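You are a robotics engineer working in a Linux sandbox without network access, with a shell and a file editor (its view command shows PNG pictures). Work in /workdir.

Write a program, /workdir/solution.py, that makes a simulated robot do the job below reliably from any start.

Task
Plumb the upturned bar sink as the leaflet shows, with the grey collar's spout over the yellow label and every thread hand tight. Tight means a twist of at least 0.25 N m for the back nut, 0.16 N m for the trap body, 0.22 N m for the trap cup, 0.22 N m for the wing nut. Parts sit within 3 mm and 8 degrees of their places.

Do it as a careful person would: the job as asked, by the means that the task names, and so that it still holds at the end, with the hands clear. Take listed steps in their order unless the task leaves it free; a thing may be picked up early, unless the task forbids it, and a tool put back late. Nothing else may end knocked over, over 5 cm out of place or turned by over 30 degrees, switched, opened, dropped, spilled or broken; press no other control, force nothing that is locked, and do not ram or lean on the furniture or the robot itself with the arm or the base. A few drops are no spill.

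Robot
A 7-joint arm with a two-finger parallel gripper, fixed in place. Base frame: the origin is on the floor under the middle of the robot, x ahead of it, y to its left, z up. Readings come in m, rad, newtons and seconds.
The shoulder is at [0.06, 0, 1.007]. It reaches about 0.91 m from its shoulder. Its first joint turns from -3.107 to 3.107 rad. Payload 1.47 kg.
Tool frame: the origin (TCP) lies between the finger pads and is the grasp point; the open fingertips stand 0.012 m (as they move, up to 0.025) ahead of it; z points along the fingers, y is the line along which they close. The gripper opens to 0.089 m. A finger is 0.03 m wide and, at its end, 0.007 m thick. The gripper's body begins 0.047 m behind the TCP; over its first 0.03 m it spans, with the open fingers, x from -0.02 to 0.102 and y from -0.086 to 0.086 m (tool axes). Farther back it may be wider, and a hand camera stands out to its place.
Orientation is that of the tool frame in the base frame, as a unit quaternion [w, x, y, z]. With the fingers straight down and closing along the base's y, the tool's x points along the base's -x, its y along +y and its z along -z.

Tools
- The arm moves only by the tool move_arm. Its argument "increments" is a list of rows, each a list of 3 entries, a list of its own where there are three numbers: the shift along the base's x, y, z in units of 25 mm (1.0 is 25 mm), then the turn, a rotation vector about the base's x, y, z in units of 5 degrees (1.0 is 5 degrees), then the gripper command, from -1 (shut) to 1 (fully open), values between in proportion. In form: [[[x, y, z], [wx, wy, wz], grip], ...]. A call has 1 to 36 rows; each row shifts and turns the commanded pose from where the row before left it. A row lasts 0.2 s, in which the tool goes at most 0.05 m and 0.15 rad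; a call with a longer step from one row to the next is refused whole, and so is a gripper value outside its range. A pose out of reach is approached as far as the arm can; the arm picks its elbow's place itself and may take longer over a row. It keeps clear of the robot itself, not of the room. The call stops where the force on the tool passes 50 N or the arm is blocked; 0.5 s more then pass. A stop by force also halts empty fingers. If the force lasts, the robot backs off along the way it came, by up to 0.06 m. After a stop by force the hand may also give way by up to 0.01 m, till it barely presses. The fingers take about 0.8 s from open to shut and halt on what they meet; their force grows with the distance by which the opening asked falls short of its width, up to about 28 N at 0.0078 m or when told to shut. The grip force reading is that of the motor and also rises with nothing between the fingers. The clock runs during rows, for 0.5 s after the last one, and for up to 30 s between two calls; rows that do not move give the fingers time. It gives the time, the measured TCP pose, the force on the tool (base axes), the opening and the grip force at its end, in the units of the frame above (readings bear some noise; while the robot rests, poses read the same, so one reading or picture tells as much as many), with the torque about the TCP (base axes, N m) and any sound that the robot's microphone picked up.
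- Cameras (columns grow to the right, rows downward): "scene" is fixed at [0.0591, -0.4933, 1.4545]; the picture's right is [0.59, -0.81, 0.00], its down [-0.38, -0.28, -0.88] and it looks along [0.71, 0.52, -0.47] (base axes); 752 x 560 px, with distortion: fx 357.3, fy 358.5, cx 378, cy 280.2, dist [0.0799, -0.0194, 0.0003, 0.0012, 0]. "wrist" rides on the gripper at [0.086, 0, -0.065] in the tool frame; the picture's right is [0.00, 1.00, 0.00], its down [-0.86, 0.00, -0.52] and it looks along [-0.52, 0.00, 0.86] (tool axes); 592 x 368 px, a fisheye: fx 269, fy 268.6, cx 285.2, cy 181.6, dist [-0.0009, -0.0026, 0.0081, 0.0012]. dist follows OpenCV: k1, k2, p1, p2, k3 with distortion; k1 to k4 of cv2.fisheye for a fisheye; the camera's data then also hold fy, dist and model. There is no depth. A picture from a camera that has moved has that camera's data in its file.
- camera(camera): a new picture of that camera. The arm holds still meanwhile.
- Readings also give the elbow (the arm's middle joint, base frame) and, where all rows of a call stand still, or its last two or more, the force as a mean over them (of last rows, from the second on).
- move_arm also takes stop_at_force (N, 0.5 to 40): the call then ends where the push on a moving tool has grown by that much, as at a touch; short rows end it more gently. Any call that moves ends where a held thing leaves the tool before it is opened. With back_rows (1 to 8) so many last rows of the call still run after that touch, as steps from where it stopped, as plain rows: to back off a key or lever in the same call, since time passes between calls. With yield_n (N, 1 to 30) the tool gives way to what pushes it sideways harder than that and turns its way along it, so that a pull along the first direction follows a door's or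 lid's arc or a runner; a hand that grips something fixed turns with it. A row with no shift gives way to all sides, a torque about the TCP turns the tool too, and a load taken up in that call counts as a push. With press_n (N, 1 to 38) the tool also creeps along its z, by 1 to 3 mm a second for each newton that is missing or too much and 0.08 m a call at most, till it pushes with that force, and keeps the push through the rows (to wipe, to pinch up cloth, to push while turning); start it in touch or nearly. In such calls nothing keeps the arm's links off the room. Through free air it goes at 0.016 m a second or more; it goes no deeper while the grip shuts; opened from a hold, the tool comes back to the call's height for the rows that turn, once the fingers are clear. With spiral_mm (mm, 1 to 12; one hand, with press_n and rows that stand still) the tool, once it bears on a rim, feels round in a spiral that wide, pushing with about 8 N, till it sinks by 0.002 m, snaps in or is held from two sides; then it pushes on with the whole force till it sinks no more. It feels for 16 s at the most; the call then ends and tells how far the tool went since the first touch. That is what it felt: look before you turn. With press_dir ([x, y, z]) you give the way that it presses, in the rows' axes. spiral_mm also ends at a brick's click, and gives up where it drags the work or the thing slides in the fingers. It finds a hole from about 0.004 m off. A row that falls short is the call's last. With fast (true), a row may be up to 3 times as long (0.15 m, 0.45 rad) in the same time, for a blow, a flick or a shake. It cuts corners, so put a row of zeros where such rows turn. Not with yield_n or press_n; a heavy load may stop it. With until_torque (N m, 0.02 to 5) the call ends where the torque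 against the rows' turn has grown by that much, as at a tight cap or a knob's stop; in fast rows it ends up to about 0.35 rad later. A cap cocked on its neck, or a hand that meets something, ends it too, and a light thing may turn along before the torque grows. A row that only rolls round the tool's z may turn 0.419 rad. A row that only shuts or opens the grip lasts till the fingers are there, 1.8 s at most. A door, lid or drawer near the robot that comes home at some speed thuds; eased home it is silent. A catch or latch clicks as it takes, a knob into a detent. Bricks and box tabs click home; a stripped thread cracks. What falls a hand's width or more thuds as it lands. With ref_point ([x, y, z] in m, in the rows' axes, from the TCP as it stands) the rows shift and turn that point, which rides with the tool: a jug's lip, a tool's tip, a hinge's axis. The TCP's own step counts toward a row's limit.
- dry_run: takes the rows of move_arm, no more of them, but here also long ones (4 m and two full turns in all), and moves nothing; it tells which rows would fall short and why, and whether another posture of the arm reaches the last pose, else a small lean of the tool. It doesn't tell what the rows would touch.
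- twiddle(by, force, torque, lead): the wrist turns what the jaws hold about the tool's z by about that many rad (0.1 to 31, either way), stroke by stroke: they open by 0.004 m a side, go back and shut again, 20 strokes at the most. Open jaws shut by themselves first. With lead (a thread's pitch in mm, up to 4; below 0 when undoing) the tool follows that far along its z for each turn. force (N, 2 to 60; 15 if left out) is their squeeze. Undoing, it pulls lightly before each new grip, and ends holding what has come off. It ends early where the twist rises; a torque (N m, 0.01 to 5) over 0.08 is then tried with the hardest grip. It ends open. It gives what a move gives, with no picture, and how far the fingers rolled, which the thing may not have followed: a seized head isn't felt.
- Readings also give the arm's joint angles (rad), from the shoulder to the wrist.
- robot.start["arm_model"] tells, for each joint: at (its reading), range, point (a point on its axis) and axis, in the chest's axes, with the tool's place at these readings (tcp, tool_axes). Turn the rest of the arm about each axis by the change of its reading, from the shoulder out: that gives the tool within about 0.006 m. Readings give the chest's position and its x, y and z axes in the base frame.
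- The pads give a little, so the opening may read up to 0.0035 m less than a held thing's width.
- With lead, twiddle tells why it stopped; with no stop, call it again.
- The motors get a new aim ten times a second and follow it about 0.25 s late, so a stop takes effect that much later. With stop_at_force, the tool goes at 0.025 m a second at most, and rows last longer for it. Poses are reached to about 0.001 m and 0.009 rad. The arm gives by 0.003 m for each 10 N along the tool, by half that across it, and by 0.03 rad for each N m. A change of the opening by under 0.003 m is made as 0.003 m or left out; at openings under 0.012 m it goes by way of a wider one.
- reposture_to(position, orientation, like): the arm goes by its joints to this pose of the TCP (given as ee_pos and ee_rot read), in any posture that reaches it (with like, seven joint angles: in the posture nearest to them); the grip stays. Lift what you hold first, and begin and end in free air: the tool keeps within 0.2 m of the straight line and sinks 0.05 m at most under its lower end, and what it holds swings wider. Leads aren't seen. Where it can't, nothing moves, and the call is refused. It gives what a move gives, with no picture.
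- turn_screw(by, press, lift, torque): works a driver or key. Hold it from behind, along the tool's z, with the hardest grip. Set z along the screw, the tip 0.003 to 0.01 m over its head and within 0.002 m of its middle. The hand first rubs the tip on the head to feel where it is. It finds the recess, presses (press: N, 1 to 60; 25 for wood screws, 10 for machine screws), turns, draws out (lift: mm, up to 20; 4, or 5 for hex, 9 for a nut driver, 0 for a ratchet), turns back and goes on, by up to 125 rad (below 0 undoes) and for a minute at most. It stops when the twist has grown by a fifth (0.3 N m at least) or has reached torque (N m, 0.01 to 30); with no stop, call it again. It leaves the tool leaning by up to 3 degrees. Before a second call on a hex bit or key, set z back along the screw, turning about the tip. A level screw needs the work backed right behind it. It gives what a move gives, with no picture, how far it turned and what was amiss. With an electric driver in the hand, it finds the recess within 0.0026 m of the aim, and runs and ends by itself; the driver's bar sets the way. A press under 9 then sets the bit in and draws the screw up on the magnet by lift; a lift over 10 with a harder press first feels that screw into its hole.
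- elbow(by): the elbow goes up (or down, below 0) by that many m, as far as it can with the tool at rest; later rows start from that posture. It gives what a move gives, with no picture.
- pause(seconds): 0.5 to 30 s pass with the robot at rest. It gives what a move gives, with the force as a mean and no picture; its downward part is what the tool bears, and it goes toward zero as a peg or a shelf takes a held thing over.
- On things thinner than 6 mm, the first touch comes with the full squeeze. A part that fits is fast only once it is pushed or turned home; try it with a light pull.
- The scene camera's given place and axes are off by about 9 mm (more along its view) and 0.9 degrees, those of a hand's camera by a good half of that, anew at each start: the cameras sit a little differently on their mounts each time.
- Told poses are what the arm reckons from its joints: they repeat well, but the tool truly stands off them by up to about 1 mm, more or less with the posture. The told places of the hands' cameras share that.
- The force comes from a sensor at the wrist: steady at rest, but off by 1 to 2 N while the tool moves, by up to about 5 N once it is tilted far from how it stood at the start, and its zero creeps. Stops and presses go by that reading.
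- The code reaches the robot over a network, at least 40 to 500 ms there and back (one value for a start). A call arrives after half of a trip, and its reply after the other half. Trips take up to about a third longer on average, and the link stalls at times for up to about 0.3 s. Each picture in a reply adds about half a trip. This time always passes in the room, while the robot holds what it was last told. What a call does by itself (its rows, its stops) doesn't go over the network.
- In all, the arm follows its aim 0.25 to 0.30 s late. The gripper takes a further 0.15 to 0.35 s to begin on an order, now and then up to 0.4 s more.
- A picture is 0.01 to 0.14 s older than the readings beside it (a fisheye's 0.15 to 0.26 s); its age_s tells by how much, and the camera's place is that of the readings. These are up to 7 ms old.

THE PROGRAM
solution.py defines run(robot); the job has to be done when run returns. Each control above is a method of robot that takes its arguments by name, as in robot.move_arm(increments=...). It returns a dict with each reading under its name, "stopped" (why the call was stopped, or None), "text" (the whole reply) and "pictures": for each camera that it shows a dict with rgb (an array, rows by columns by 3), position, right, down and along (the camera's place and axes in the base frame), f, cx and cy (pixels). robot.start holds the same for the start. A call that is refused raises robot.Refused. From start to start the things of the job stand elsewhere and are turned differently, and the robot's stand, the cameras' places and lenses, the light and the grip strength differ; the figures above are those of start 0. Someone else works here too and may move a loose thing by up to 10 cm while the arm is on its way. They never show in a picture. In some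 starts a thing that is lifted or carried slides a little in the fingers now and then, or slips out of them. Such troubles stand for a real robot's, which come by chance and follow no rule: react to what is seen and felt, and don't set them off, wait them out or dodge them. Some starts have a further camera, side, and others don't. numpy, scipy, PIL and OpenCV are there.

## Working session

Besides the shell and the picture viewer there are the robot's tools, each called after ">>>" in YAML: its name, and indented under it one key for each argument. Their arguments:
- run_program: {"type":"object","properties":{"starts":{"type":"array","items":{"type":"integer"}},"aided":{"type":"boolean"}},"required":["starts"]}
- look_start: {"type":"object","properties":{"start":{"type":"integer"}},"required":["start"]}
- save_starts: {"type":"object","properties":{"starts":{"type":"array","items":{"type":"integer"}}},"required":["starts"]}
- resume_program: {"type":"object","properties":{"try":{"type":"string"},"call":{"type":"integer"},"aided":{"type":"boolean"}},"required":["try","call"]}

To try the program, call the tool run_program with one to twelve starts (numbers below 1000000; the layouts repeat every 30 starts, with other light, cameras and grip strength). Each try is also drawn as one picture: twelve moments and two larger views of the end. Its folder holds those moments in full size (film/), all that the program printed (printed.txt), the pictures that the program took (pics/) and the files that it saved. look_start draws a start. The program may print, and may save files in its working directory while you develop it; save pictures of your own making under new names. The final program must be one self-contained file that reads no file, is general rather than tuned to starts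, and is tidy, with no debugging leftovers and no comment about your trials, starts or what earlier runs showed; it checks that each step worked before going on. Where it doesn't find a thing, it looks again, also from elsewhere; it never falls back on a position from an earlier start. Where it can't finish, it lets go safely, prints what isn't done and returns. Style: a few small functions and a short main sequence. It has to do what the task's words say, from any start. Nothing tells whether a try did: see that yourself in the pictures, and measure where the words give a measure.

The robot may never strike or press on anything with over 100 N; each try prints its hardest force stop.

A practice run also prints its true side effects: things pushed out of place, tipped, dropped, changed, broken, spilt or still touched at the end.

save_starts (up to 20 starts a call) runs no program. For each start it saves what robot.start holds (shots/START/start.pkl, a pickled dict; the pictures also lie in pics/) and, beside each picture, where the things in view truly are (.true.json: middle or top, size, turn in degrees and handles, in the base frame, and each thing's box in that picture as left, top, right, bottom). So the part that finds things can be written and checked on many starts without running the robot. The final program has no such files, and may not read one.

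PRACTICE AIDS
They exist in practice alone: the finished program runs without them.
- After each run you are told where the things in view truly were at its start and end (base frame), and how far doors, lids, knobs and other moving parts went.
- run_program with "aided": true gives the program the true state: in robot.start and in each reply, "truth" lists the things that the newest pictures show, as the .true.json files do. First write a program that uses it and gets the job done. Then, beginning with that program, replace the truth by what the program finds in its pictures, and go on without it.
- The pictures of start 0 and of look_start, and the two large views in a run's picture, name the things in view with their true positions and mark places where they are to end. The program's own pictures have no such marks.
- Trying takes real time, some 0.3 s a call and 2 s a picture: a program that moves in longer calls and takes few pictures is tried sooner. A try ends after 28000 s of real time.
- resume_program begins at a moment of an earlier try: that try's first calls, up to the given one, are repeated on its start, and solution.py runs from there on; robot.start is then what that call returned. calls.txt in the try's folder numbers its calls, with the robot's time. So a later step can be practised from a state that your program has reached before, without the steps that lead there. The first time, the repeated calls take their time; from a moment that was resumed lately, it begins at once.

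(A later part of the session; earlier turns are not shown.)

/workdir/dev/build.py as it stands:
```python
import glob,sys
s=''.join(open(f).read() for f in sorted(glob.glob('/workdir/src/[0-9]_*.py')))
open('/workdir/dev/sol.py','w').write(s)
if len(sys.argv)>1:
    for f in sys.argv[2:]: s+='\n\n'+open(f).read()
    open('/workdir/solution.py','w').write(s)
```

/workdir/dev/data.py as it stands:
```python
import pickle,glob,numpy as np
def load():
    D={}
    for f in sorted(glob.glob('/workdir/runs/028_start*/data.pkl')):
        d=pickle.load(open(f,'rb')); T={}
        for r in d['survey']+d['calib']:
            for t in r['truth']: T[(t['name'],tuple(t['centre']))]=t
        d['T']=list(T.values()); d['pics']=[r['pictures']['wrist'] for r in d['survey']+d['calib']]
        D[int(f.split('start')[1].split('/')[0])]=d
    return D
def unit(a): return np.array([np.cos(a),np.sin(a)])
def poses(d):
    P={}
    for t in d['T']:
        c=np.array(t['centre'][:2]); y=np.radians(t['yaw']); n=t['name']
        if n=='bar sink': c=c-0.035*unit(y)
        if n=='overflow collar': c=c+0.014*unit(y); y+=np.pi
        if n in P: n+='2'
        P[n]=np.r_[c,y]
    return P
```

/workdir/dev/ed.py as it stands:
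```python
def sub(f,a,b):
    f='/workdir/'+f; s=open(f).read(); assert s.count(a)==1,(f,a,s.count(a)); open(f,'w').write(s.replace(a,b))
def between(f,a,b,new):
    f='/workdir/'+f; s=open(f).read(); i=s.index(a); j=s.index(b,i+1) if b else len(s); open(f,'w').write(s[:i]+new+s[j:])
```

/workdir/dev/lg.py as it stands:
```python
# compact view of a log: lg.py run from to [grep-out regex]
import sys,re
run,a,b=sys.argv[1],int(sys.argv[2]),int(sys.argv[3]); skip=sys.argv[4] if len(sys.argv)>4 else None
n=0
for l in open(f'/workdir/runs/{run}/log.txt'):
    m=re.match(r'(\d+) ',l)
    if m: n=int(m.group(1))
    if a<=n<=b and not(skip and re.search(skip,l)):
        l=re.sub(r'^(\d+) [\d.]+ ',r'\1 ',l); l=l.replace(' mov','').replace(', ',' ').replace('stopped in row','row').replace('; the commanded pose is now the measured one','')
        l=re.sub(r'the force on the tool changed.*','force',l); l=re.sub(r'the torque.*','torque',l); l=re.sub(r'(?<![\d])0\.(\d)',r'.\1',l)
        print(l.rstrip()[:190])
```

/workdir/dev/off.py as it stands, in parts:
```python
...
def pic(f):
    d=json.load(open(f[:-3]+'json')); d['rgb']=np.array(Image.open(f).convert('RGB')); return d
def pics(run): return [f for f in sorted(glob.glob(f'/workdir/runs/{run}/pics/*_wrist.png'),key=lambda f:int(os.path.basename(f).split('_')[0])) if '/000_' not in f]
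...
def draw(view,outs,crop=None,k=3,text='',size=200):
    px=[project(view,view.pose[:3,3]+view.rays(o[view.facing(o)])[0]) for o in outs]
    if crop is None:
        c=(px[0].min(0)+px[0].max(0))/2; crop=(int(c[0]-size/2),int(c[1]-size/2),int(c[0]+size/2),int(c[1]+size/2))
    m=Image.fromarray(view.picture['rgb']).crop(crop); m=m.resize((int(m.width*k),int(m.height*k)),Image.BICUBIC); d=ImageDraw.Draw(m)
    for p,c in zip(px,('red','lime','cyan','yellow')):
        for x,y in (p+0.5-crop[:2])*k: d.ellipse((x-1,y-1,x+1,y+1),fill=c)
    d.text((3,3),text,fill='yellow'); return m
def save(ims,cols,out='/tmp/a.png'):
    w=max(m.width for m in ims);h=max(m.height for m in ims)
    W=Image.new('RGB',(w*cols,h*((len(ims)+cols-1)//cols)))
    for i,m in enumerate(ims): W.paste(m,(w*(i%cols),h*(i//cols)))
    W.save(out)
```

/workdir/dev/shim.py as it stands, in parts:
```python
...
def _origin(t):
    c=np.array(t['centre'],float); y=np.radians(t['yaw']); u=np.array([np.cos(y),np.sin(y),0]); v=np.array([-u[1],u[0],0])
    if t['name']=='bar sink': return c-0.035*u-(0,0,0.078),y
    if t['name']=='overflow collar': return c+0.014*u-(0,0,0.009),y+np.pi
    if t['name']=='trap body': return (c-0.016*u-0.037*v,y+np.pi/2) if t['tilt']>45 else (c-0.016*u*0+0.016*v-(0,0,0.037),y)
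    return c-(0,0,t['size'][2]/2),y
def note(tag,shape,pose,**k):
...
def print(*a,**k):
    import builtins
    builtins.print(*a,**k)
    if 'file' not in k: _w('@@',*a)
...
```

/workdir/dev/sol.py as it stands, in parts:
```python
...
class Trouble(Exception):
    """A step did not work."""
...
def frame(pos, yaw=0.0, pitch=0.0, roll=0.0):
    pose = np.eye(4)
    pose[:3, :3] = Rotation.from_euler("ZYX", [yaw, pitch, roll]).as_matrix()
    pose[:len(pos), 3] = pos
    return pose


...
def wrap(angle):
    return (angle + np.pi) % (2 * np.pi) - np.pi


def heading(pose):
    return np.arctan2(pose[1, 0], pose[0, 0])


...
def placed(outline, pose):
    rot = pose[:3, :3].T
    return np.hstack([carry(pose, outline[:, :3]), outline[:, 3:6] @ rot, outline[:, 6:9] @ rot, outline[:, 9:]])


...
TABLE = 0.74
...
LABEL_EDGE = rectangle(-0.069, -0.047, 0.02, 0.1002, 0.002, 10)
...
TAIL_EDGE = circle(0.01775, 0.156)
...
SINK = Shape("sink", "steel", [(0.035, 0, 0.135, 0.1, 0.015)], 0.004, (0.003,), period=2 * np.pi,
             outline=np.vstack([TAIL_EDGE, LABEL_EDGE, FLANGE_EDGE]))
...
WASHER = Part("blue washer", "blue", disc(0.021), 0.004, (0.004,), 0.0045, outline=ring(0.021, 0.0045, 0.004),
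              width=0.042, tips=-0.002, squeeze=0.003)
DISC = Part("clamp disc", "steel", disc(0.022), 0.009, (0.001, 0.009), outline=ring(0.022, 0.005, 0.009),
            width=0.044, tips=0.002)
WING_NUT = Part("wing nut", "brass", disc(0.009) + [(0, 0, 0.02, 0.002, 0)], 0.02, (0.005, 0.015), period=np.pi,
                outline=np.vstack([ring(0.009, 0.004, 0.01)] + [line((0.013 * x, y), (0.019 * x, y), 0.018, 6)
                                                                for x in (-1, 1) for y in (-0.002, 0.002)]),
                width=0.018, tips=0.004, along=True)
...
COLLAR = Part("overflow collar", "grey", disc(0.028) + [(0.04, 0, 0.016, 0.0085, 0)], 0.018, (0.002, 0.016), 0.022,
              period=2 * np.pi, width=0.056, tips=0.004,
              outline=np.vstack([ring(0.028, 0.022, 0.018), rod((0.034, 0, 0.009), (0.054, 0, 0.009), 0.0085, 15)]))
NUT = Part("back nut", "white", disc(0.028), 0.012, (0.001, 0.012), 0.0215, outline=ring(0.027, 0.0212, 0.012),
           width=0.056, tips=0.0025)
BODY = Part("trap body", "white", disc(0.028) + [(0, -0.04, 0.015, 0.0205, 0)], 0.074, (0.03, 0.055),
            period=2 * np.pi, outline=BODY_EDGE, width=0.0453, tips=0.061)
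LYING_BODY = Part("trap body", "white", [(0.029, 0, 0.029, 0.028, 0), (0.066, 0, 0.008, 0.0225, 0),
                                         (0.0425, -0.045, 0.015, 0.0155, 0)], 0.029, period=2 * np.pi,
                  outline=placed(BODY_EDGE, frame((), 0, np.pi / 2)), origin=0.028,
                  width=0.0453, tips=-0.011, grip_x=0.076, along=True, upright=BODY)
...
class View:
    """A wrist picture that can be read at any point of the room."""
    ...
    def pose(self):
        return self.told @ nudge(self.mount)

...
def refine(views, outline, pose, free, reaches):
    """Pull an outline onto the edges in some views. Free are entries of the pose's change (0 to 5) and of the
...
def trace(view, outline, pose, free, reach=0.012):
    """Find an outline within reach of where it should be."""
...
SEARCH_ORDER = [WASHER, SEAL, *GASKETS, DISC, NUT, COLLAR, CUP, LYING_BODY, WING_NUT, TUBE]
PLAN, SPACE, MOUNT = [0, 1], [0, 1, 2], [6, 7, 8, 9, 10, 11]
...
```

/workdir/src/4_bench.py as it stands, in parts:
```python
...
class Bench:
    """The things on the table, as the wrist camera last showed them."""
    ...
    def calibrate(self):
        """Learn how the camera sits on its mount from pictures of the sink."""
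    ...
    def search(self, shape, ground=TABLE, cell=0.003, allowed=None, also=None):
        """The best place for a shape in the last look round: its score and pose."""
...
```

```bash
cd /workdir; python3 dev/lg.py 032_start91 473 512 'NOTHING' | head -60; echo; python3 dev/lg.py 032_start108 559 600 | head -50
```

```text
473 pick_up>pick_up>travel [.4716 .2711 .9615] y-3.14 t0 j-2.54 F[-.3 .9 .3] T-.02 o.0696 g.0
474 pick_up>pick_up>travel rep [.6015 .1429 .9612] y-.08 t0 j.33 F[.0 .8 .3] T-.02 o.0696 g.1
475 pick_up>pick_up>travel [.6937 .1675 .9619] y-.08 t0 j.33 F[.2 .6 .6] T-.01 o.0603 g.0
476 pick_up>pick_up>travel [.6937 .1681 .9355] y-.08 t0 j.33 F[-.3 1.1 .0] T-.02 o.0603 g.1
477 pick_up>pick_up>travel [.6932 .1677 .8651] y-.08 t0 j.33 F[-.3 .8 .6] T-.02 o.0603 g.0
478 pick_up>pick_up>travel [.6931 .1675 .8654] y-.08 t0 j.33 F[-.3 .9 .5] T-.02 o.0603 g.1
479 pick_up>pick_up camera
## locate trap body score=.54 share=.73 at [.6171 .1726 .768 ] yaw -3.6 ERR [ .2 -.3  3. ] -.6 tilt 90
480 pick_up>pick_up [.6931 .1684 .8332] y-.06 t0 j.31 F[-.4 1.0 .2] T-.02 o.0603 g.2
481 pick_up>pick_up>settle [.6927 .1666 .8322] y-.06 t0 j.31 F[-.4 .9 .5] T-.02 o.0603 g.1
482 pick_up>pick_up>settle [.6931 .1683 .8322] y-.06 t0 j.31 F[-.2 .6 .1] T-.02 o.0603 g.1
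483 pick_up>pick_up>settle [.6922 .1677 .8328] y-.06 t0 j.31 F[-.3 1.1 .0] T-.02 o.0603 g.1
484 pick_up>pick_up>settle [.6933 .1685 .8325] y-.06 t0 j.31 F[-.2 1.1 .5] T-.02 o.0603 g.0
485 pick_up>pick_up>feel [.6931 .168 .7802] y-.06 t0 j.31 F[-.2 .7 .5] T-.01 o.0603 g.1
486 pick_up>pick_up>grip [.6931 .1679 .7804] y-.06 t0 j.31 F[.0 .6 .8] T-.01 o.0435 g23.4
487 pick_up camera
## took trap body  at [.6171 .1728 .768 ] yaw -3.6 ERR [-.1 -.7  3. ] .4 tilt 90
488 set_aside>travel [.6937 .1676 .8504] y-.06 t0 j.31 F[.2 .7 -.2] T-.02 o.0435 g23.5
489 set_aside>travel [.6936 .1679 .9201] y-.06 t0 j.31 F[.2 .8 .0] T-.02 o.0435 g23.2
490 set_aside>travel [.6933 .1673 .9908] y-.06 t0 j.31 F[.0 1.0 -.5] T-.02 o.0435 g23.6
491 set_aside>travel [.6938 .1677 1.0122] y-.06 t0 j.31 F[-.3 1.1 -.3] T-.01 o.0435 g23.5
492 set_aside>travel [.6018 .1443 1.0126] y-.06 t0 j.32 F[-.1 .7 -.4] T-.02 o.0435 g23.3
493 set_aside>travel rep [.5935 -.1691 1.0123] y-1.36 t0 j1.04 F[-.9 .2 -.5] T-.03 o.0435 g24.3
494 set_aside>travel [.6303 -.1801 1.0131] y-1.36 t0 j1.04 F[-.4 1.1 .2] T-.02 o.0435 g23.4
495 set_aside>travel [.6299 -.1799 1.0129] y-1.36 t0 j1.04 F[-.3 1.3 -.5] T-.01 o.0435 g23.6
496 set_aside>travel [.5935 -.1681 1.014] y-1.36 t0 j1.04 F[-.3 1.0 -.1] T-.02 o.0435 g23.2
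497 set_aside>travel rep [.6272 -.1675 1.0129] y2.79 t90 j2.36 F[-.3 1.0 -.5] T-.02 o.0435 g23.4
498 set_aside>travel [.6277 -.1677 .8467] y3.05 t90 j2.64 F[-.5 .5 -.5] T.05 o.0435 g23.3
499 set_aside>travel [.6276 -.1678 .8468] y2.93 t90 j2.63 F[-.5 .5 -.5] T.05 o.0435 g23.5
500 set_aside camera
## hold trap body  at [ .6305 -.18    .7706] yaw -77.8 ERR [29.1 12.5  .6] 168.2 tilt 0
## plan trap body share=.54 shift=[-.21  .41  0.  ] at [ .6301 -.1801  .7704] yaw -77.8 ERR [28.7 12.5  .4] 168.2 tilt 0
501 set_aside>feel [.6275 -.1681 .8161] y2.79 t90 j2.67 F[-.5 .9 .9] T.01 o.0435 g23.0 STOP row 12: force
502 set_aside>let_go>grip [.6275 -.1681 .8161] y2.71 t90 j2.67 F[-.4 .8 .3] T.02 o.06 g.1
503 set_aside [.6272 -.1684 .8466] y2.93 t90 j2.64 F[-.5 .6 .0] T.04 o.06 g.1
504 set_aside>travel [.6266 -.1681 1.0129] y.00 t90 j2.36 F[-.5 .4 -.3] T.06 o.06 g.0
505 set_aside>travel rep [.5935 -.1686 1.013] y-1.36 t0 j1.05 F[-.2 1.1 .3] T-.02 o.06 g.1
506 set_aside>travel [.6304 -.1805 1.0134] y-1.36 t0 j1.05 F[-.3 1.3 .4] T-.02 o.06 g.1
507 set_aside>travel [.6301 -.1804 1.0134] y-1.36 t0 j1.05 F[-.2 1.1 .3] T-.02 o.06 g.0
508 pick_up>pick_up>travel [.5937 -.1691 1.0133] y-1.36 t0 j1.05 F[-.4 .8 .6] T-.02 o.06 g.1
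509 pick_up>pick_up>travel rep [.5942 -.1693 .9606] y.09 t0 j-.39 F[-.2 1.2 .3] T-.01 o.06 g.1
510 pick_up>pick_up>travel [.6304 -.1802 .9607] y.09 t0 j-.40 F[-.1 1.1 .2] T-.02 o.06 g.0
511 pick_up>pick_up>travel [.6311 -.1805 .8828] y.09 t0 j-.40 F[.2 1.1 .4] T-.01 o.06 g.1
512 pick_up>pick_up>travel [.6306 -.1803 .8824] y.09 t0 j-.40 F[-.1 1.0 .5] T-.02 o.06 g.1

559 pick_up>pick_up>travel [.5598 .1929 .9603] y2.86 t0 j-2.42 F[.1 .2 -.4] T.01 o.0695 g.1
560 pick_up>pick_up>travel rep [.6148 -.0792 .9605] y-.59 t0 j.43 F[.3 .2 .0] T.02 o.0695 g.2
561 pick_up>pick_up>travel [.6268 -.0811 .9609] y-.59 t0 j.43 F[-.1 .0 .2] T.02 o.0605 g.0
562 pick_up>pick_up>travel [.6274 -.0809 .8657] y-.59 t0 j.43 F[.0 .0 .3] T.02 o.0605 g.0
563 pick_up>pick_up>travel [.6271 -.081 .8656] y-.59 t0 j.43 F[.0 .0 .0] T.02 o.0605 g.0
564 pick_up>pick_up camera
## locate trap body score=.54 share=.6 at [ .5664 -.0391  .768 ] yaw -35.0 ERR [-1.4 -1.5  3. ] -.0 tilt 90
565 pick_up>pick_up [.6283 -.0828 .8321] y-.61 t0 j.45 F[.2 .0 .1] T.02 o.0605 g.0
566 pick_up>pick_up>settle [.6294 -.0825 .8324] y-.61 t0 j.45 F[.3 -.1 .1] T.02 o.0605 g.1
567 pick_up>pick_up>settle [.6283 -.0829 .8327] y-.61 t0 j.45 F[.0 -.2 .3] T.02 o.0605 g.0
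568 pick_up>pick_up>settle [.6295 -.0825 .8325] y-.61 t0 j.45 F[.0 -.2 .1] T.02 o.0605 g.0
569 pick_up>pick_up>settle [.6282 -.0828 .8325] y-.61 t0 j.45 F[.1 -.1 .2] T.02 o.0605 g.0
570 pick_up>pick_up>feel [.6286 -.0826 .7801] y-.61 t0 j.45 F[.2 .0 .2] T.02 o.0605 g.0
571 pick_up>pick_up>grip [.6286 -.0826 .7802] y-.61 t0 j.45 F[.1 -.2 .3] T.02 o.0436 g22.8
572 pick_up camera
## took trap body  at [ .5664 -.0392  .768 ] yaw -35.0 ERR [-.9 -1.2  3. ] -1.0 tilt 90
573 set_aside>travel [.628 -.0823 1.0127] y-.61 t0 j.45 F[-.1 -.2 .3] T.01 o.0436 g23.4
574 set_aside>travel [.6139 -.0801 1.012] y-.61 t0 j.45 F[.1 -.1 -.5] T.02 o.0436 g23.4
575 set_aside>travel rep [.5398 -.1799 1.0127] y-1.41 t0 j1.04 F[.2 -.2 -.5] T.02 o.0436 g23.2
576 set_aside>travel [.5398 -.1799 1.0125] y-1.41 t0 j1.04 F[.2 -.1 -.5] T.02 o.0436 g23.3
577 set_aside>travel rep [.5384 -.1674 1.0131] y.00 t90 j2.43 F[.3 -.3 .1] T.0 o.0436 g22.3
578 set_aside>travel [.5392 -.1675 .8576] y-2.60 t90 j2.75 F[.1 -.3 -.2] T.02 o.0436 g23.4 STOP row 5: the arm was blocked the wrist leant on something up to 14 N stops so far: 1
@@ trap body: the hand did not get through (row 5: the arm was blocked)
579 recover>set_aside>travel [.5389 -.1683 1.0124] y-2.28 t90 j2.44 F[.1 -.1 -.3] T.02 o.0436 g23.4  stops so far: 1
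580 recover>set_aside>travel rep [.5403 -.1798 1.0131] y-1.41 t0 j1.05 F[-.1 -.1 -.4] T.02 o.0436 g23.1  stops so far: 1
581 recover>set_aside>travel [.5403 -.1798 1.0129] y-1.41 t0 j1.05 F[.0 -.3 -.5] T.02 o.0436 g23.0  stops so far: 1
582 recover>set_aside>travel rep [.5386 -.1677 1.0132] y.00 t90 j2.44 F[.0 -.1 .2] T.02 o.0436 g23.3  stops so far: 1
583 recover>set_aside>travel [.5389 -.1681 .8576] y2.97 t90 j2.76 F[.3 .0 -.2] T-.01 o.0436 g23.4 STOP row 5: the arm was blocked the wrist leant on something up to 20 N stops so far: 2
@@ trap body: the hand did not get through (row 5: the arm was blocked)
584 recover>set_aside>travel [.5376 -.1682 1.0128] y3.08 t90 j2.44 F[.2 -.2 -.3] T.0 o.0436 g22.9  stops so far: 2
585 recover>set_aside>travel rep [.5402 -.1798 1.0131] y-1.41 t0 j1.05 F[.1 .1 -.4] T.02 o.0436 g22.8  stops so far: 2
586 recover>set_aside>travel [.5402 -.1798 1.0128] y-1.41 t0 j1.05 F[.3 .0 -.6] T.02 o.0436 g23.4  stops so far: 2
587 recover>set_aside>travel rep [.5382 -.1673 1.0129] y.00 t90 j2.44 F[.1 .1 .2] T.01 o.0436 g23.3  stops so far: 2
588 recover>set_aside>travel [.5385 -.1684 .8556] y2.43 t90 j2.75 F[.3 .2 .1] T-.02 o.0436 g23.3 STOP row 5: the arm was blocked the wrist leant on something up to 19 N stops so far: 3
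@@ trap body: the hand did not get through (row 5: the arm was blocked)
589 recover>set_aside>travel [.5381 -.1681 1.0128] y.00 t90 j2.44 F[.0 -.4 .6] T.05 o.0343 g.0 STOP row 4: the held thing left the tool heard: thud stops so far: 3
@@ trap body: the hand did not get through (row 4: the held thing left the tool)
@@ Stopped: it could not be put on. Not done: trap body red seal dip tube trap cup
```

```bash
cd /workdir; ls runs/032_start108/film/; python3 dev/lg.py 032_start91 513 530 'travel'; python3 dev/lg.py 032_start91 531 590 'travel|survey cam'
```

```text
00_0s.png
01_36s.png
02_72s.png
03_99s.png
04_141s.png
05_198s.png
06_278s.png
07_384s.png
08_526s.png
09_615s.png
10_719s.png
11_839s.png
513 pick_up>pick_up camera
## locate trap body score=.39 share=.29 at [ .6361 -.1814  .74  ] yaw -128.5 ERR [34.7 11.1  0. ] 117.5 tilt 0
@@ trap body: it is not where it was seen
518 recover>survey camera
521 recover>survey camera
524 recover>survey camera
527 recover>survey camera
530 recover>survey camera
@@ trap body: the hand finds no room to take it
562 pick_up>pick_up camera
## locate trap body score=.39 share=.22 at [ .6377 -.1819  .74  ] yaw -123.4 ERR [36.3 10.6  0. ] 122.6 tilt 0
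@@ trap body: it is not where it was seen
@@ trap body: the hand finds no room to take it
@@ Stopped: it could not be put on. Not done: trap body red seal dip tube trap cup
```

View /workdir/runs/032_start108/film.png

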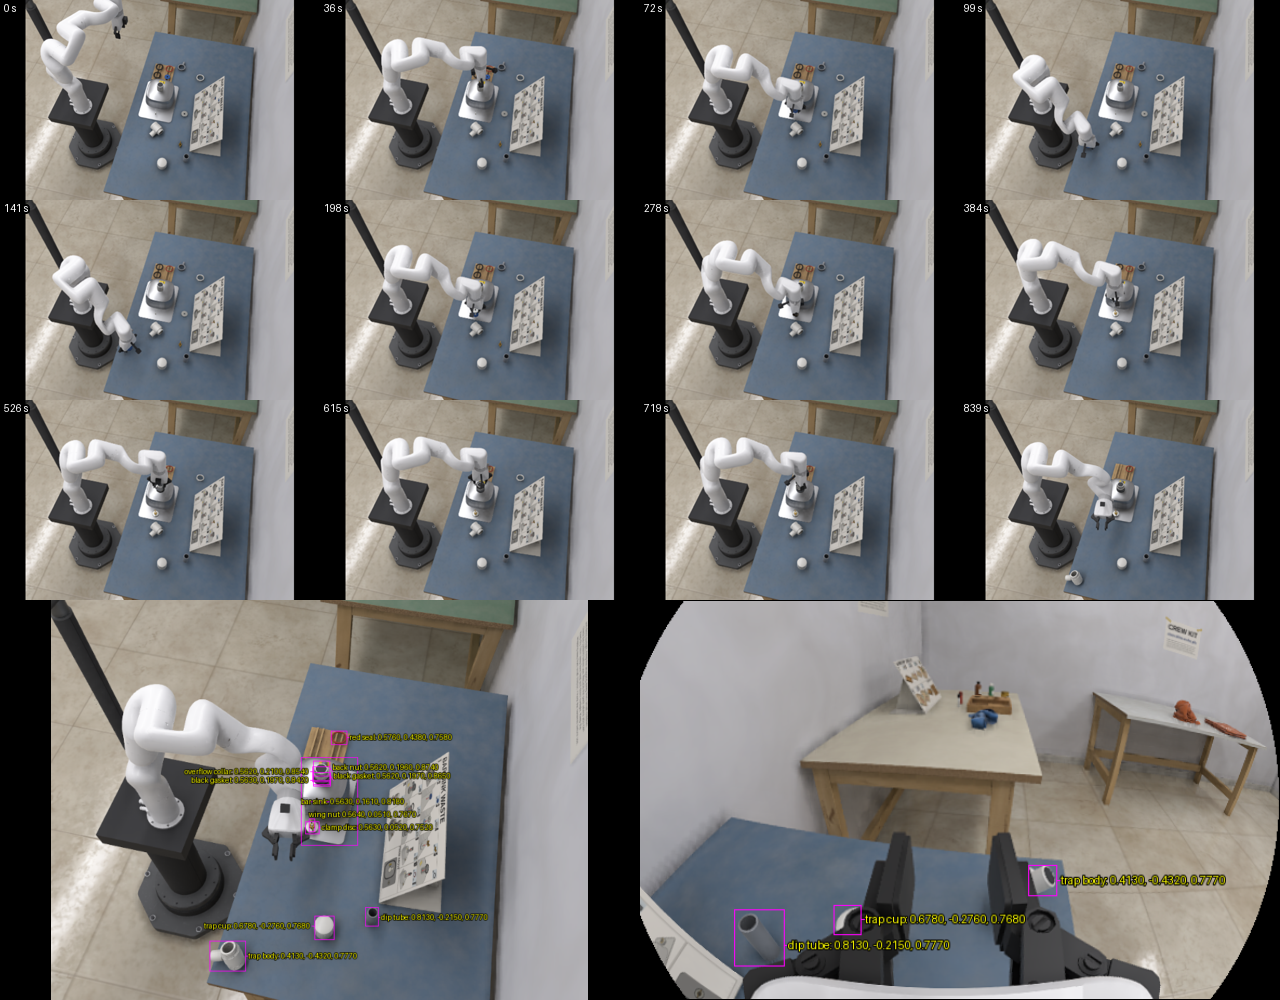

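```bash
cd /workdir; echo 110; python3 dev/lg.py 032_start110 41 80 'travel|survey' ; echo 108; python3 dev/lg.py 032_start108 41 85 'travel|survey|settle'
```

```text
110
46 pick_up>pick_up camera
## locate blue washer score=.82 share=.78 at [.5407 .4365 .756 ] yaw .0 ERR [-.3  8.5  0. ] 89.0 tilt 0
47 pick_up>pick_up [.5411 .4367 .797] y1.57 t0 j-.81 F[-.3 .1 .0] T.0 o.0567 g.0
48 pick_up>pick_up>settle [.54 .4367 .7951] y1.57 t0 j-.81 F[.0 -.1 .1] T.01 o.0567 g.0
49 pick_up>pick_up>settle [.5413 .436 .7964] y1.57 t0 j-.81 F[-.2 .1 .2] T.01 o.0567 g.1
50 pick_up>pick_up>settle [.54 .436 .7955] y1.57 t0 j-.81 F[-.1 .1 .1] T.0 o.0567 g.1
51 pick_up>pick_up>settle [.5412 .4369 .7964] y1.57 t0 j-.81 F[-.1 .0 .1] T.0 o.0567 g.1
52 pick_up>pick_up>feel [.5413 .4373 .7781] y1.57 t0 j-.81 F[.0 .0 -.1] T.01 o.0567 g.0
53 pick_up>pick_up>grip [.5413 .4374 .7782] y1.57 t0 j-.81 F[.0 .0 .0] T.0 o.042 g8.0
54 pick_up camera
## took blue washer  at [.5413 .4365 .756 ] yaw -.0 ERR [ .3  8.5 -0. ] 89.0 tilt 1
61 line_up camera
## track sink share=.38 at [.5162 .2553 .74  ] yaw -96.9 ERR [ 1.  15.5  0. ] .1 tilt 0
65 line_up camera
## track sink share=.32 at [.5158 .2501 .74  ] yaw -96.9 ERR [ .6 10.4  0. ] .1 tilt 0
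## hold blue washer  at [.5041 .099  .8194] yaw 173.7 ERR [-1.9 -9.  -.6] 88.7 tilt 1
## plan blue washer share=.41 shift=[-.1   .01  0.  ] at [.5041 .0991 .8194] yaw 173.7 ERR [-1.9 -8.9 -.6] 88.7 tilt 1
66 line_up [.498 .1056 .8216] y-1.68 t0 j1.90 F[-.1 -.3 .1] T.0 o.042 g8.4
67 line_up [.4981 .1054 .8033] y-1.69 t0 j1.89 F[.0 -.1 .0] T.01 o.042 g8.9
68 lower>feel [.4982 .1054 .7796] y-1.68 t0 j1.87 F[.0 -.3 .4] T.01 o.042 g7.7 STOP row 14: force
69 lower press_n [.4985 .1054 .7795] y-1.68 t0 j1.87 F[-1.8 -.9 4.8] T.04 o.042 g8.4
70 lower>feel [.4987 .1058 .768] y-1.69 t0 j1.87 F[.0 .0 1.2] T.01 o.0416 g6.7 STOP row 7: force
71 let_go>grip [.4981 .105 .7681] y-1.69 t0 j1.86 F[.1 -.2 -.2] T.0 o.057 g.1
72 push_home [.4983 .1055 .8145] y-1.69 t0 j1.89 F[-.2 .0 -.1] T.0 o.057 g.1
73 push_home>roll [.4983 .1056 .8142] y-1.72 t0 j1.93 F[.0 -.2 -.1] T.0 o.057 g.0
74 push_home [.498 .1064 .8143] y-1.69 t0 j1.89 F[-.2 .0 -.3] T.0 o.022 g.0
75 push_home>feel [.498 .1064 .7764] y-1.69 t0 j1.87 F[-.2 .0 .3] T.01 o.022 g.1
76 push_home>feel [.4986 .1065 .773] y-1.69 t0 j1.87 F[-1.3 .4 1.8] T.01 o.022 g.0 STOP row 6: force
## push blue washer over=-.26
77 push_home [.4987 .106 .8141] y-1.69 t0 j1.89 F[.1 .2 .2] T-.01 o.0339 g.1
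78 note camera
@@ t=102.4 n=78 fitted blue washer  bar sink [.51 .205 .818] -97.0 0 | blue washer [.501 .119 .746] 91.0 0
## fitted blue washer  bar sink [.51 .205 .818] -97.0 0 | blue washer [.501 .119 .746] 91.0 0
108
46 pick_up>pick_up camera
## locate blue washer score=.85 share=.74 at [.5758 .3622 .756 ] yaw .0 ERR [-.2  .2  0. ] 90.0 tilt 0
47 pick_up>pick_up [.5756 .3623 .7957] y1.57 t0 j-.93 F[.2 -.2 .0] T.01 o.0568 g.0
48 pick_up>pick_up>feel [.576 .3624 .778] y1.57 t0 j-.93 F[.3 .1 -.1] T.0 o.0568 g.1
49 pick_up>pick_up>grip [.576 .3623 .7778] y1.57 t0 j-.93 F[.3 .1 .2] T.01 o.042 g6.9
50 pick_up camera
## took blue washer  at [.5761 .3622 .756 ] yaw -.0 ERR [.1 .2 0. ] 90.0 tilt 0
57 line_up camera
## track sink share=.58 at [.5603 .1949 .74  ] yaw -90.0 ERR [-.7  .9  0. ] -.0 tilt 0
61 line_up camera
## track sink share=.45 at [.5603 .1941 .74  ] yaw -90.2 ERR [-.7  .1  0. ] -.2 tilt 0
## hold blue washer  at [.559  .0482 .8187] yaw 179.8 ERR [-0.  -1.8 -.3] 89.8 tilt 0
## plan blue washer share=.37 shift=[-.89  .25 -0.  ] at [.5587 .049  .8187] yaw 179.8 ERR [-.3 -1.  -.3] 89.8 tilt 0
62 line_up [.5595 .0492 .8207] y-1.58 t0 j1.67 F[.3 -.2 .2] T.0 o.042 g6.5
63 line_up [.5597 .0494 .8029] y-1.58 t0 j1.67 F[.1 .2 .0] T.0 o.042 g6.9
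66 lower>feel [.5602 .0494 .7939] y-1.58 t0 j1.66 F[.0 .3 .2] T.0 o.042 g6.5 STOP row 7: force
67 lower press_n [.5607 .0487 .7925] y-1.58 t0 j1.67 F[-.3 -1.0 4.7] T.0 o.042 g6.7
68 lower press_n spiral_mm [.5605 .0482 .7857] y-1.57 t0 j1.65 F[.7 .0 -.2] T.0 o.0416 g6.6 STOP row 3: it sank and bears again or is held from two sides; the commanded pose is now the measu
69 lower>feel [.5607 .0482 .782] y-1.57 t0 j1.64 F[.0 .4 .4] T.0 o.0416 g5.5 STOP row 6: force
@@ blue washer: it does not go down over its place
76 recover>set_aside camera
## hold blue washer  at [ .4499 -.2096  .77  ] yaw -178.1 ERR [ -.1  -.6 -12. ] 93.9 tilt 38
## plan blue washer share=.15 shift=[-.69 -1.06  0.  ] at [ .4509 -.2088  .77  ] yaw -178.1 ERR [  .9   .2 -12. ] 93.9 tilt 38
77 recover>set_aside>feel [.4502 -.2102 .7643] y-1.54 t0 j1.04 F[.5 .3 .4] T.0 o.0416 g6.1 STOP row 12: force
78 recover>set_aside>let_go>grip [.4502 -.2102 .7643] y-1.54 t0 j1.04 F[.3 .3 .1] T.0 o.0568 g.0
79 recover>set_aside [.4499 -.21 .7945] y-1.54 t0 j1.04 F[-.1 .1 -.1] T.0 o.0572 g.0
```

```bash
cd /workdir; echo 102; python3 dev/lg.py 032_start102 77 92 'travel|survey|settle' ; python3 dev/lg.py 032_start102 573 610 'travel|survey|settle'; echo 94;  python3 dev/lg.py 032_start94 311 364 'travel|survey|settle' | grep "##\|grip"
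```

```text
102
82 pick_up>pick_up camera
## locate clamp disc score=.73 share=.7 at [.6499 .1285 .74  ] yaw .0 ERR [-.1  .5  .5] 113.0 tilt 0
83 pick_up>pick_up [.6499 .1284 .7853] y.21 t0 j.00 F[.0 .1 .0] T-.01 o.0588 g.1
84 pick_up>pick_up>feel [.6499 .1285 .766] y.21 t0 j.00 F[-.3 .1 .0] T-.01 o.0588 g.1
85 pick_up>pick_up>grip [.6499 .1285 .766] y.21 t0 j.00 F[-.3 .1 .1] T-.01 o.0329 g.0
@@ clamp disc: the fingers did not close on it
580 pick_up>pick_up camera
## locate red seal score=.52 share=.69 at [.5518 .5049 .756 ] yaw .0 ERR [-.2 -.1  0. ] 86.0 tilt 0
581 pick_up>pick_up [.5515 .5059 .7978] y1.67 t0 j-.86 F[-.3 .0 -.2] T-.01 o.0681 g.1
586 pick_up>pick_up>feel [.5518 .5045 .777] y1.67 t0 j-.86 F[.0 -.1 -.1] T-.02 o.0681 g.0
587 pick_up>pick_up>grip [.5517 .5044 .7766] y1.67 t0 j-.86 F[.0 -.1 .2] T-.01 o.0385 g.9
588 pick_up camera
## took red seal  at [.5517 .5048 .756 ] yaw .0 ERR [-.3 -.2  0. ] 86.0 tilt 0
596 line_up camera
## track sink share=.62 at [.4765 .2296 .74  ] yaw -90.4 ERR [-.5 -.4  0. ] -.4 tilt 0
## hold red seal  at [.4335 .2063 1.001 ] yaw -67.0 ERR [.5 .3 0. ] 86.0 tilt 0
597 line_up [.4764 .2299 1.0016] y.51 t0 j-.00 F[-.2 -.2 -.2] T-.02 o.0385 g1.0
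598 line_up [.4759 .2294 .9839] y.51 t0 j-.00 F[-.3 .0 -.3] T-.01 o.0385 g.6
599 slip_over [.4763 .2296 .9805] y.51 t0 j-.00 F[-1.2 -.5 4.9] T-.03 o.0392 g1.7
600 slip_over [.4758 .2294 .9768] y.51 t0 j-.00 F[.4 .6 .4] T-.01 o.0448 g7.7
601 slip_over [.4758 .2295 .9757] y.51 t0 j-.00 F[-.1 -.2 .0] T-.01 o.05 g.4
602 slip_over [.4756 .2294 .9749] y.51 t0 j-.00 F[-.1 .0 -.1] T-.01 o.0544 g.8
603 slip_over [.4759 .2295 .9737] y.51 t0 j-.00 F[.0 -.1 -.1] T-.01 o.0581 g.2
604 slip_over [.4759 .2293 .9728] y.51 t0 j-.00 F[.0 -.1 -.1] T-.01 o.064 g.1
605 let_go>grip [.4759 .2294 .9729] y.51 t0 j-.00 F[.0 .0 -.1] T-.01 o.0681 g.0
606 push_home [.4755 .229 .9939] y.51 t0 j-.00 F[-.1 .0 -.2] T-.03 o.0681 g.0
@@ Stopped: it does not go down to its seat. Not done: red seal dip tube trap cup
607  [.4748 .2285 1.0559] y.51 t0 j-.00 F[-.2 .0 -.4] T-.02 o.0681 g.1
94
## locate overflow collar score=.45 share=.62 at [.4706 .5896 .74  ] yaw 169.1 ERR [.9 1.2 0. ] .1 tilt 0
324 pick_up>pick_up>grip [.4685 .5896 .7657] y-.09 t5 j1.12 F[.0 -.1 .8] T.0 o.0554 g27.6
## took overflow collar  at [.4706 .5894 .74  ] yaw 169.1 ERR [.9 .1 0. ] .1 tilt 0
## hold overflow collar  at [ .6    -.1799  .7702] yaw 95.4 ERR [ .5 -0.   .2] -.6 tilt 0
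## plan overflow collar share=.51 shift=[.49 .85 0.  ] at [ .5992 -.1806  .7703] yaw 95.3 ERR [-.2 -.7  .3] -.7 tilt 0
339 set_aside>let_go>grip [.5995 -.178 .7659] y-1.37 t5 j1.16 F[.0 .0 .4] T.0 o.0709 g.1
## locate overflow collar score=.43 share=.75 at [ .5996 -.1804  .74  ] yaw 95.2 ERR [ .2 -.5  0. ] -.8 tilt 0
353 pick_up>pick_up>grip [.5996 -.1802 .7661] y-1.52 t0 j1.19 F[-.2 -.2 1.1] T-.01 o.0561 g28.1
## took overflow collar  at [ .5996 -.1804  .74  ] yaw 95.2 ERR [ .4 -.4  0. ] .2 tilt 0
## track sink share=1.0 at [.5096 .2351 .74  ] yaw -88.1 ERR [.9 .1 0. ] -.1 tilt 0
## hold overflow collar  at [.5096 .2847 .9415] yaw 92.0 ERR [ 1.1 -.3  .5] -4.0 tilt 1
## plan overflow collar share=.37 shift=[-.55  1.02  0.  ] at [.5085 .2853 .9415] yaw 87.3 ERR [.1 .2 .5] -8.7 tilt 1
363 let_go>grip [.51 .235 .8705] y-1.50 t0 j1.98 F[-.5 .0 .4] T.0 o.0716 g.0
## fitted overflow collar  bar sink [.51 .2 .818] -88.0 0 | overflow collar [.507 .249 .854] -79.0 0
```

```bash
cd /workdir; cat >> dev/off.py <<'E'
def meta(run):
    M=pickle.load(open(f'/workdir/runs/{run}/meta.pkl','rb')); F=pics(run)[-len(M):] if len(pics(run))>=len(M) else None
    assert F, (run,len(M),len(pics(run)))
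    for m,f in zip(M,F): m['file']=f
    return M
def view(m): return View(pic(m['file']),m['mount'].copy())
def origin(t):
    c=np.array(t['centre'],float); y=np.radians(t['yaw']); u=np.array([np.cos(y),np.sin(y),0]); v=np.array([-u[1],u[0],0])
    if t['name']=='bar sink': return frame(c-0.035*u-(0,0,0.078),y)
    if t['name']=='overflow collar': return frame(c+0.014*u-(0,0,0.009),y+np.pi)
    if t['name']=='trap body': return frame(c-0.016*u-0.037*v+(0,0,0.003),y+np.pi/2) if t['tilt']>45 else frame(c-0.016*v-(0,0,0.037),y+np.pi)
    return frame(c-(0,0,t['size'][2]/2),y)
def true(m,name,near=None):
    c=[t for t in m['truth'] if t['name'] in name]
    if not c: return None,None
    t=min(c,key=lambda t:norm(np.array(t['centre'])-near) if near is not None else 0); return origin(t),t
E
sed -i 's/(c-0.016\*u\*0+0.016\*v-(0,0,0.037),y)/(c-0.016*v-(0,0,0.037),y+np.pi)/' dev/shim.py
cat > /tmp/t.py <<'E'
import sys; sys.path.insert(0,'/workdir/dev')
from off import *
for s in (110,90,91,94,102,108,115,117):
    M=meta(f'032_start{s}'); mount=np.zeros(6)
    V=[View(pic(m['file']),mount) for m in M[7:13]]; T=true(M[9],'bar sink')[0]
    sink=M[7]['poses']['sink']; e=lambda p:(np.round(1000*(p-T)[:2,3],1),round(np.degrees(wrap(heading(p)-heading(T))),1))
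    print(s,'start',*e(sink),end=' | ')
    s0=sink
    sink,sh=refine(V,np.vstack([TAIL_EDGE,LABEL_EDGE]),sink,PLAN+[5]+MOUNT,(0.01,0.005)); print(*e(sink),round(sh,2),end=' | ')
    sink,sh=refine(V,SINK.outline,sink,PLAN+[5]+MOUNT,(0.004,0.002,0.0012)); print(*e(sink),round(sh,2),np.round(mount*1000,1))
    if s==110:
        ims=[draw(v,[placed(np.vstack([TAIL_EDGE,LABEL_EDGE]),sink)],size=200,k=2) for v in V]
        mount[:]=0; ims+=[draw(v,[placed(np.vstack([TAIL_EDGE,LABEL_EDGE]),s0)],size=200,k=2) for v in V[:3]]
        save(ims,3)
E
python3 /tmp/t.py
```

```text
110 start [9.2 0.5] -0.3 | [6.5 3.7] 0.7 0.4 | [6.1 3.2] 0.3 0.43 [-4.6  1.7 -5.   0.4  0.4 -2.9]
90 start [5.8 4.5] 0.1 | [ 1.1 -0.1] 0.5 0.89 | [ 1.2 -0.1] 0.3 0.71 [ 4.6  4.  -1.4  2.4  1.7 -3.5]
91 start [ 3.8 -3.8] 0.6 | [ 0.  -0.7] -0.0 0.91 | [-0.  -0.9] -0.0 0.72 [-5.6  5.5 -9.4  4.5 -0.4  4.1]
94 start [6.7 2.2] -0.6 | [0.6 0.6] -0.2 0.88 | [0.6 0.6] 0.0 0.73 [-2.6  4.6 -4.9  0.1  3.8 -3. ]
102 start [-3.5  5.7] -1.0 | [-0.2  0.2] 0.0 0.89 | [-0.3  0.1] -0.2 0.73 [  6.1   1.  -11.8  -4.3  -6.5 -10.6]
108 start [-2.4 -0.5] 0.1 | [-0.7 -0.4] -0.2 0.91 | [-0.8 -0.3] -0.4 0.73 [-0.1  1.2 -9.1 -1.9 -7.5  3.2]
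115 start [ 1.9 -1.1] -0.7 | [-0.6 -0.1] 0.2 0.9 | [-0.7 -0.2] -0.0 0.71 [-1.8  2.9  5.6 10.3 -0.3 -6.9]
117 start [-4.3  0.6] 0.3 | [-0.1  0.5] 0.5 0.9 | [-0.2  0.4] 0.5 0.73 [-0.6 -1.8  2.1  4.4  7.1 -8.2]
```

View /tmp/a.png

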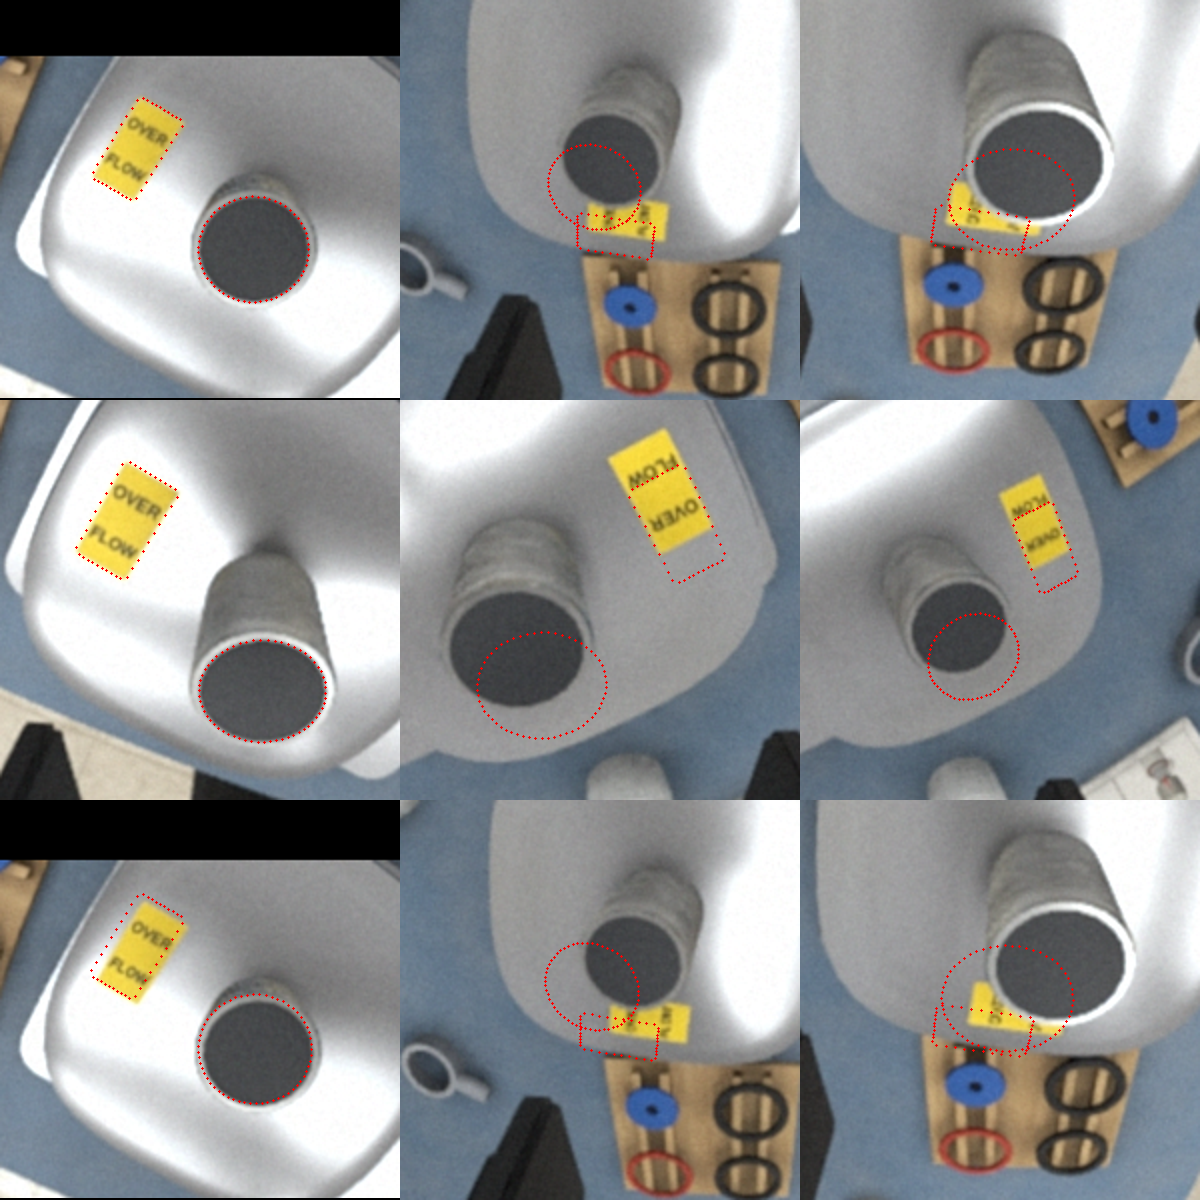

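```bash
cd /workdir/dev; python3 - <<'E'
from ed import *
between('src/4_bench.py',"        sink, _ = refine(views, np.vstack([TAIL_EDGE, LABEL_EDGE])","    def search(",'''        marks = np.vstack([TAIL_EDGE, LABEL_EDGE])
        seen = np.concatenate([trace(view, marks, sink, PLAN, 0.03)[0][:2, 3] for view in views])
        terms = np.vstack([np.c_[np.eye(2), -view.pose[:2, :2]] for view in views])
        sink[:2, 3], self.mount[:2] = np.split(np.linalg.lstsq(terms, seen, rcond=None)[0], 2)
        sink, share = refine(views, marks, sink, PLAN + [5] + MOUNT, (0.006, 0.004, 0.002))
        if share < 0.65:
            self.mount[:] = 0
            raise Trouble("the sink's edges do not fit the pictures")
        self.poses[SINK] = refine(views, SINK.outline, sink, PLAN + [5] + MOUNT, (0.004, 0.002, 0.0012))[0]
        note("calibrated", SINK, self.poses[SINK], share=share)

''')
E
cd ..; python3 dev/build.py; cat > /tmp/t.py <<'E'
import sys; sys.path.insert(0,'/workdir/dev')
from off import *
from data import load,poses
import time
class A:
    def __init__(s,p): s.robot=s; s.p=list(p)
    def camera(s,camera): return {'pictures':{'wrist':s.p.pop(0)}}
    def bearing(s,p): return 0
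    def travel(s,*a): pass
rng=np.random.default_rng(0)
def go(name,P,T,s0):
    o=[]
    for k in range(3):
        Q=[dict(p) for p in P]; d=rng.normal(size=3)*0.005*(k>0); r=Rotation.from_rotvec(rng.normal(size=3)*0.008*(k>0)).as_matrix()
        for p in Q:
            R=np.transpose([p[k] for k in('right','down','along')]); p['position']=np.array(p['position'])+R@d; R=R@r; p['right'],p['down'],p['along']=R.T
        b=Bench(A(Q)); b.poses[SINK]=frame(rng.normal(size=2)*0.005*(k>0))@s0@frame((),rng.normal()*0.02*(k>0)); sh=[]
        sol.note=lambda *a,**k: sh.append(k['share'])
        try: b.calibrate(); p=b.poses[SINK]; o.append(f'{np.round(1000*(p-T)[:2,3],1)} {sh[0]:.2f}')
        except Trouble as e: o.append('FAIL')
    print(name,*o)
for s in (110,90,91,94,102,108,115,117):
    M=meta(f'032_start{s}'); go(s,[pic(m['file']) for m in M[7:13]],true(M[9],'bar sink')[0],M[7]['poses']['sink'])
for s,d in load().items():
    q=poses(d)['bar sink']; T=frame((*q[:2],TABLE),q[2]); go(s,d['pics'][7:13],T,frame((0.006,-0.005))@T)
E
time python3 /tmp/t.py
```

```text
110 [-1.1 -0.4] 0.92 [-1.1 -0.4] 0.92 [-1.1 -0.4] 0.92
90 [ 1.2 -0.1] 0.93 [ 1.2 -0.1] 0.93 [ 1.2 -0.1] 0.93
91 [-0.1 -0.9] 0.92 [-0.  -0.9] 0.92 [-0.  -0.9] 0.92
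94 [0.6 0.6] 0.92 [0.6 0.6] 0.92 [0.6 0.6] 0.92
102 [-0.3  0.1] 0.91 [-0.3  0.1] 0.91 [-0.3  0.1] 0.91
108 [-0.8 -0.3] 0.92 [-0.8 -0.3] 0.91 [-0.8 -0.3] 0.92
115 [-0.7 -0.2] 0.91 [-0.7 -0.2] 0.91 [-0.7 -0.2] 0.91
117 [-0.2  0.4] 0.92 [-0.2  0.4] 0.91 [-0.2  0.4] 0.91
30 [-0.5 -0.4] 0.94 [-0.4 -0.4] 0.94 [-0.5 -0.4] 0.94
32 [-0.1 -0.3] 0.93 [-0.1 -0.3] 0.93 [-0.1 -0.3] 0.93
33 [0.1 0.5] 0.91 [0.1 0.5] 0.92 [0.1 0.5] 0.91
37 [ 1.  -0.1] 0.92 [ 1.  -0.1] 0.91 [ 1.  -0.1] 0.91
38 [ 0.3 -0.1] 0.91 [ 0.3 -0.1] 0.91 [ 0.3 -0.1] 0.91
41 [-0.3 -0.1] 0.93 [-0.3 -0.1] 0.93 [-0.3 -0.1] 0.93
45 [-0.4  0. ] 0.93 [-0.4  0. ] 0.92 [-0.4  0. ] 0.92
47 [-0.6 -0.1] 0.92 [-0.6 -0.1] 0.92 [-0.6 -0.1] 0.92
51 [1.2 0.1] 0.91 [1.2 0.1] 0.91 [1.2 0.1] 0.91
55 [-0.2  0.3] 0.91 [-0.2  0.3] 0.91 [-0.2  0.3] 0.90
58 [-0.2  0.6] 0.91 [-0.2  0.6] 0.90 [-0.2  0.6] 0.91
59 [-0.6 -0.2] 0.89 [-0.6 -0.2] 0.89 [-0.6 -0.2] 0.89
real	0m36.520s
user	0m37.873s
sys	0m2.771s
```

```bash
cd /workdir; cat >> dev/off.py <<'E'
def part_of(held):
    name,lying,_=held
    return LYING_BODY if lying else BODY if name=='trap body' else next(p for p in SEARCH_ORDER if p.name==name)
E
cat > /tmp/t.py <<'E'
import sys; sys.path.insert(0,'/workdir/dev')
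from off import *
M=meta('032_start102'); ims=[]; seen=set()
for m in M:
    if m['held'] and 'line_up' in m['who']: last=m
    if m['held']:
        p=part_of(m['held']); 
for p in (WASHER,DISC,WING_NUT,COLLAR,NUT,BODY):
    ms=[m for m in M if m['held'] and part_of(m['held']) is p and 'line_up' in m['who']]
    m=ms[-1]; v=view(m); ims.append(draw(v,[placed(p.outline,m['pose']@m['held'][2])],size=180,k=2.5,text=p.name))
save(ims,3)
E
python3 /tmp/t.py
```

```text
(no output)
```

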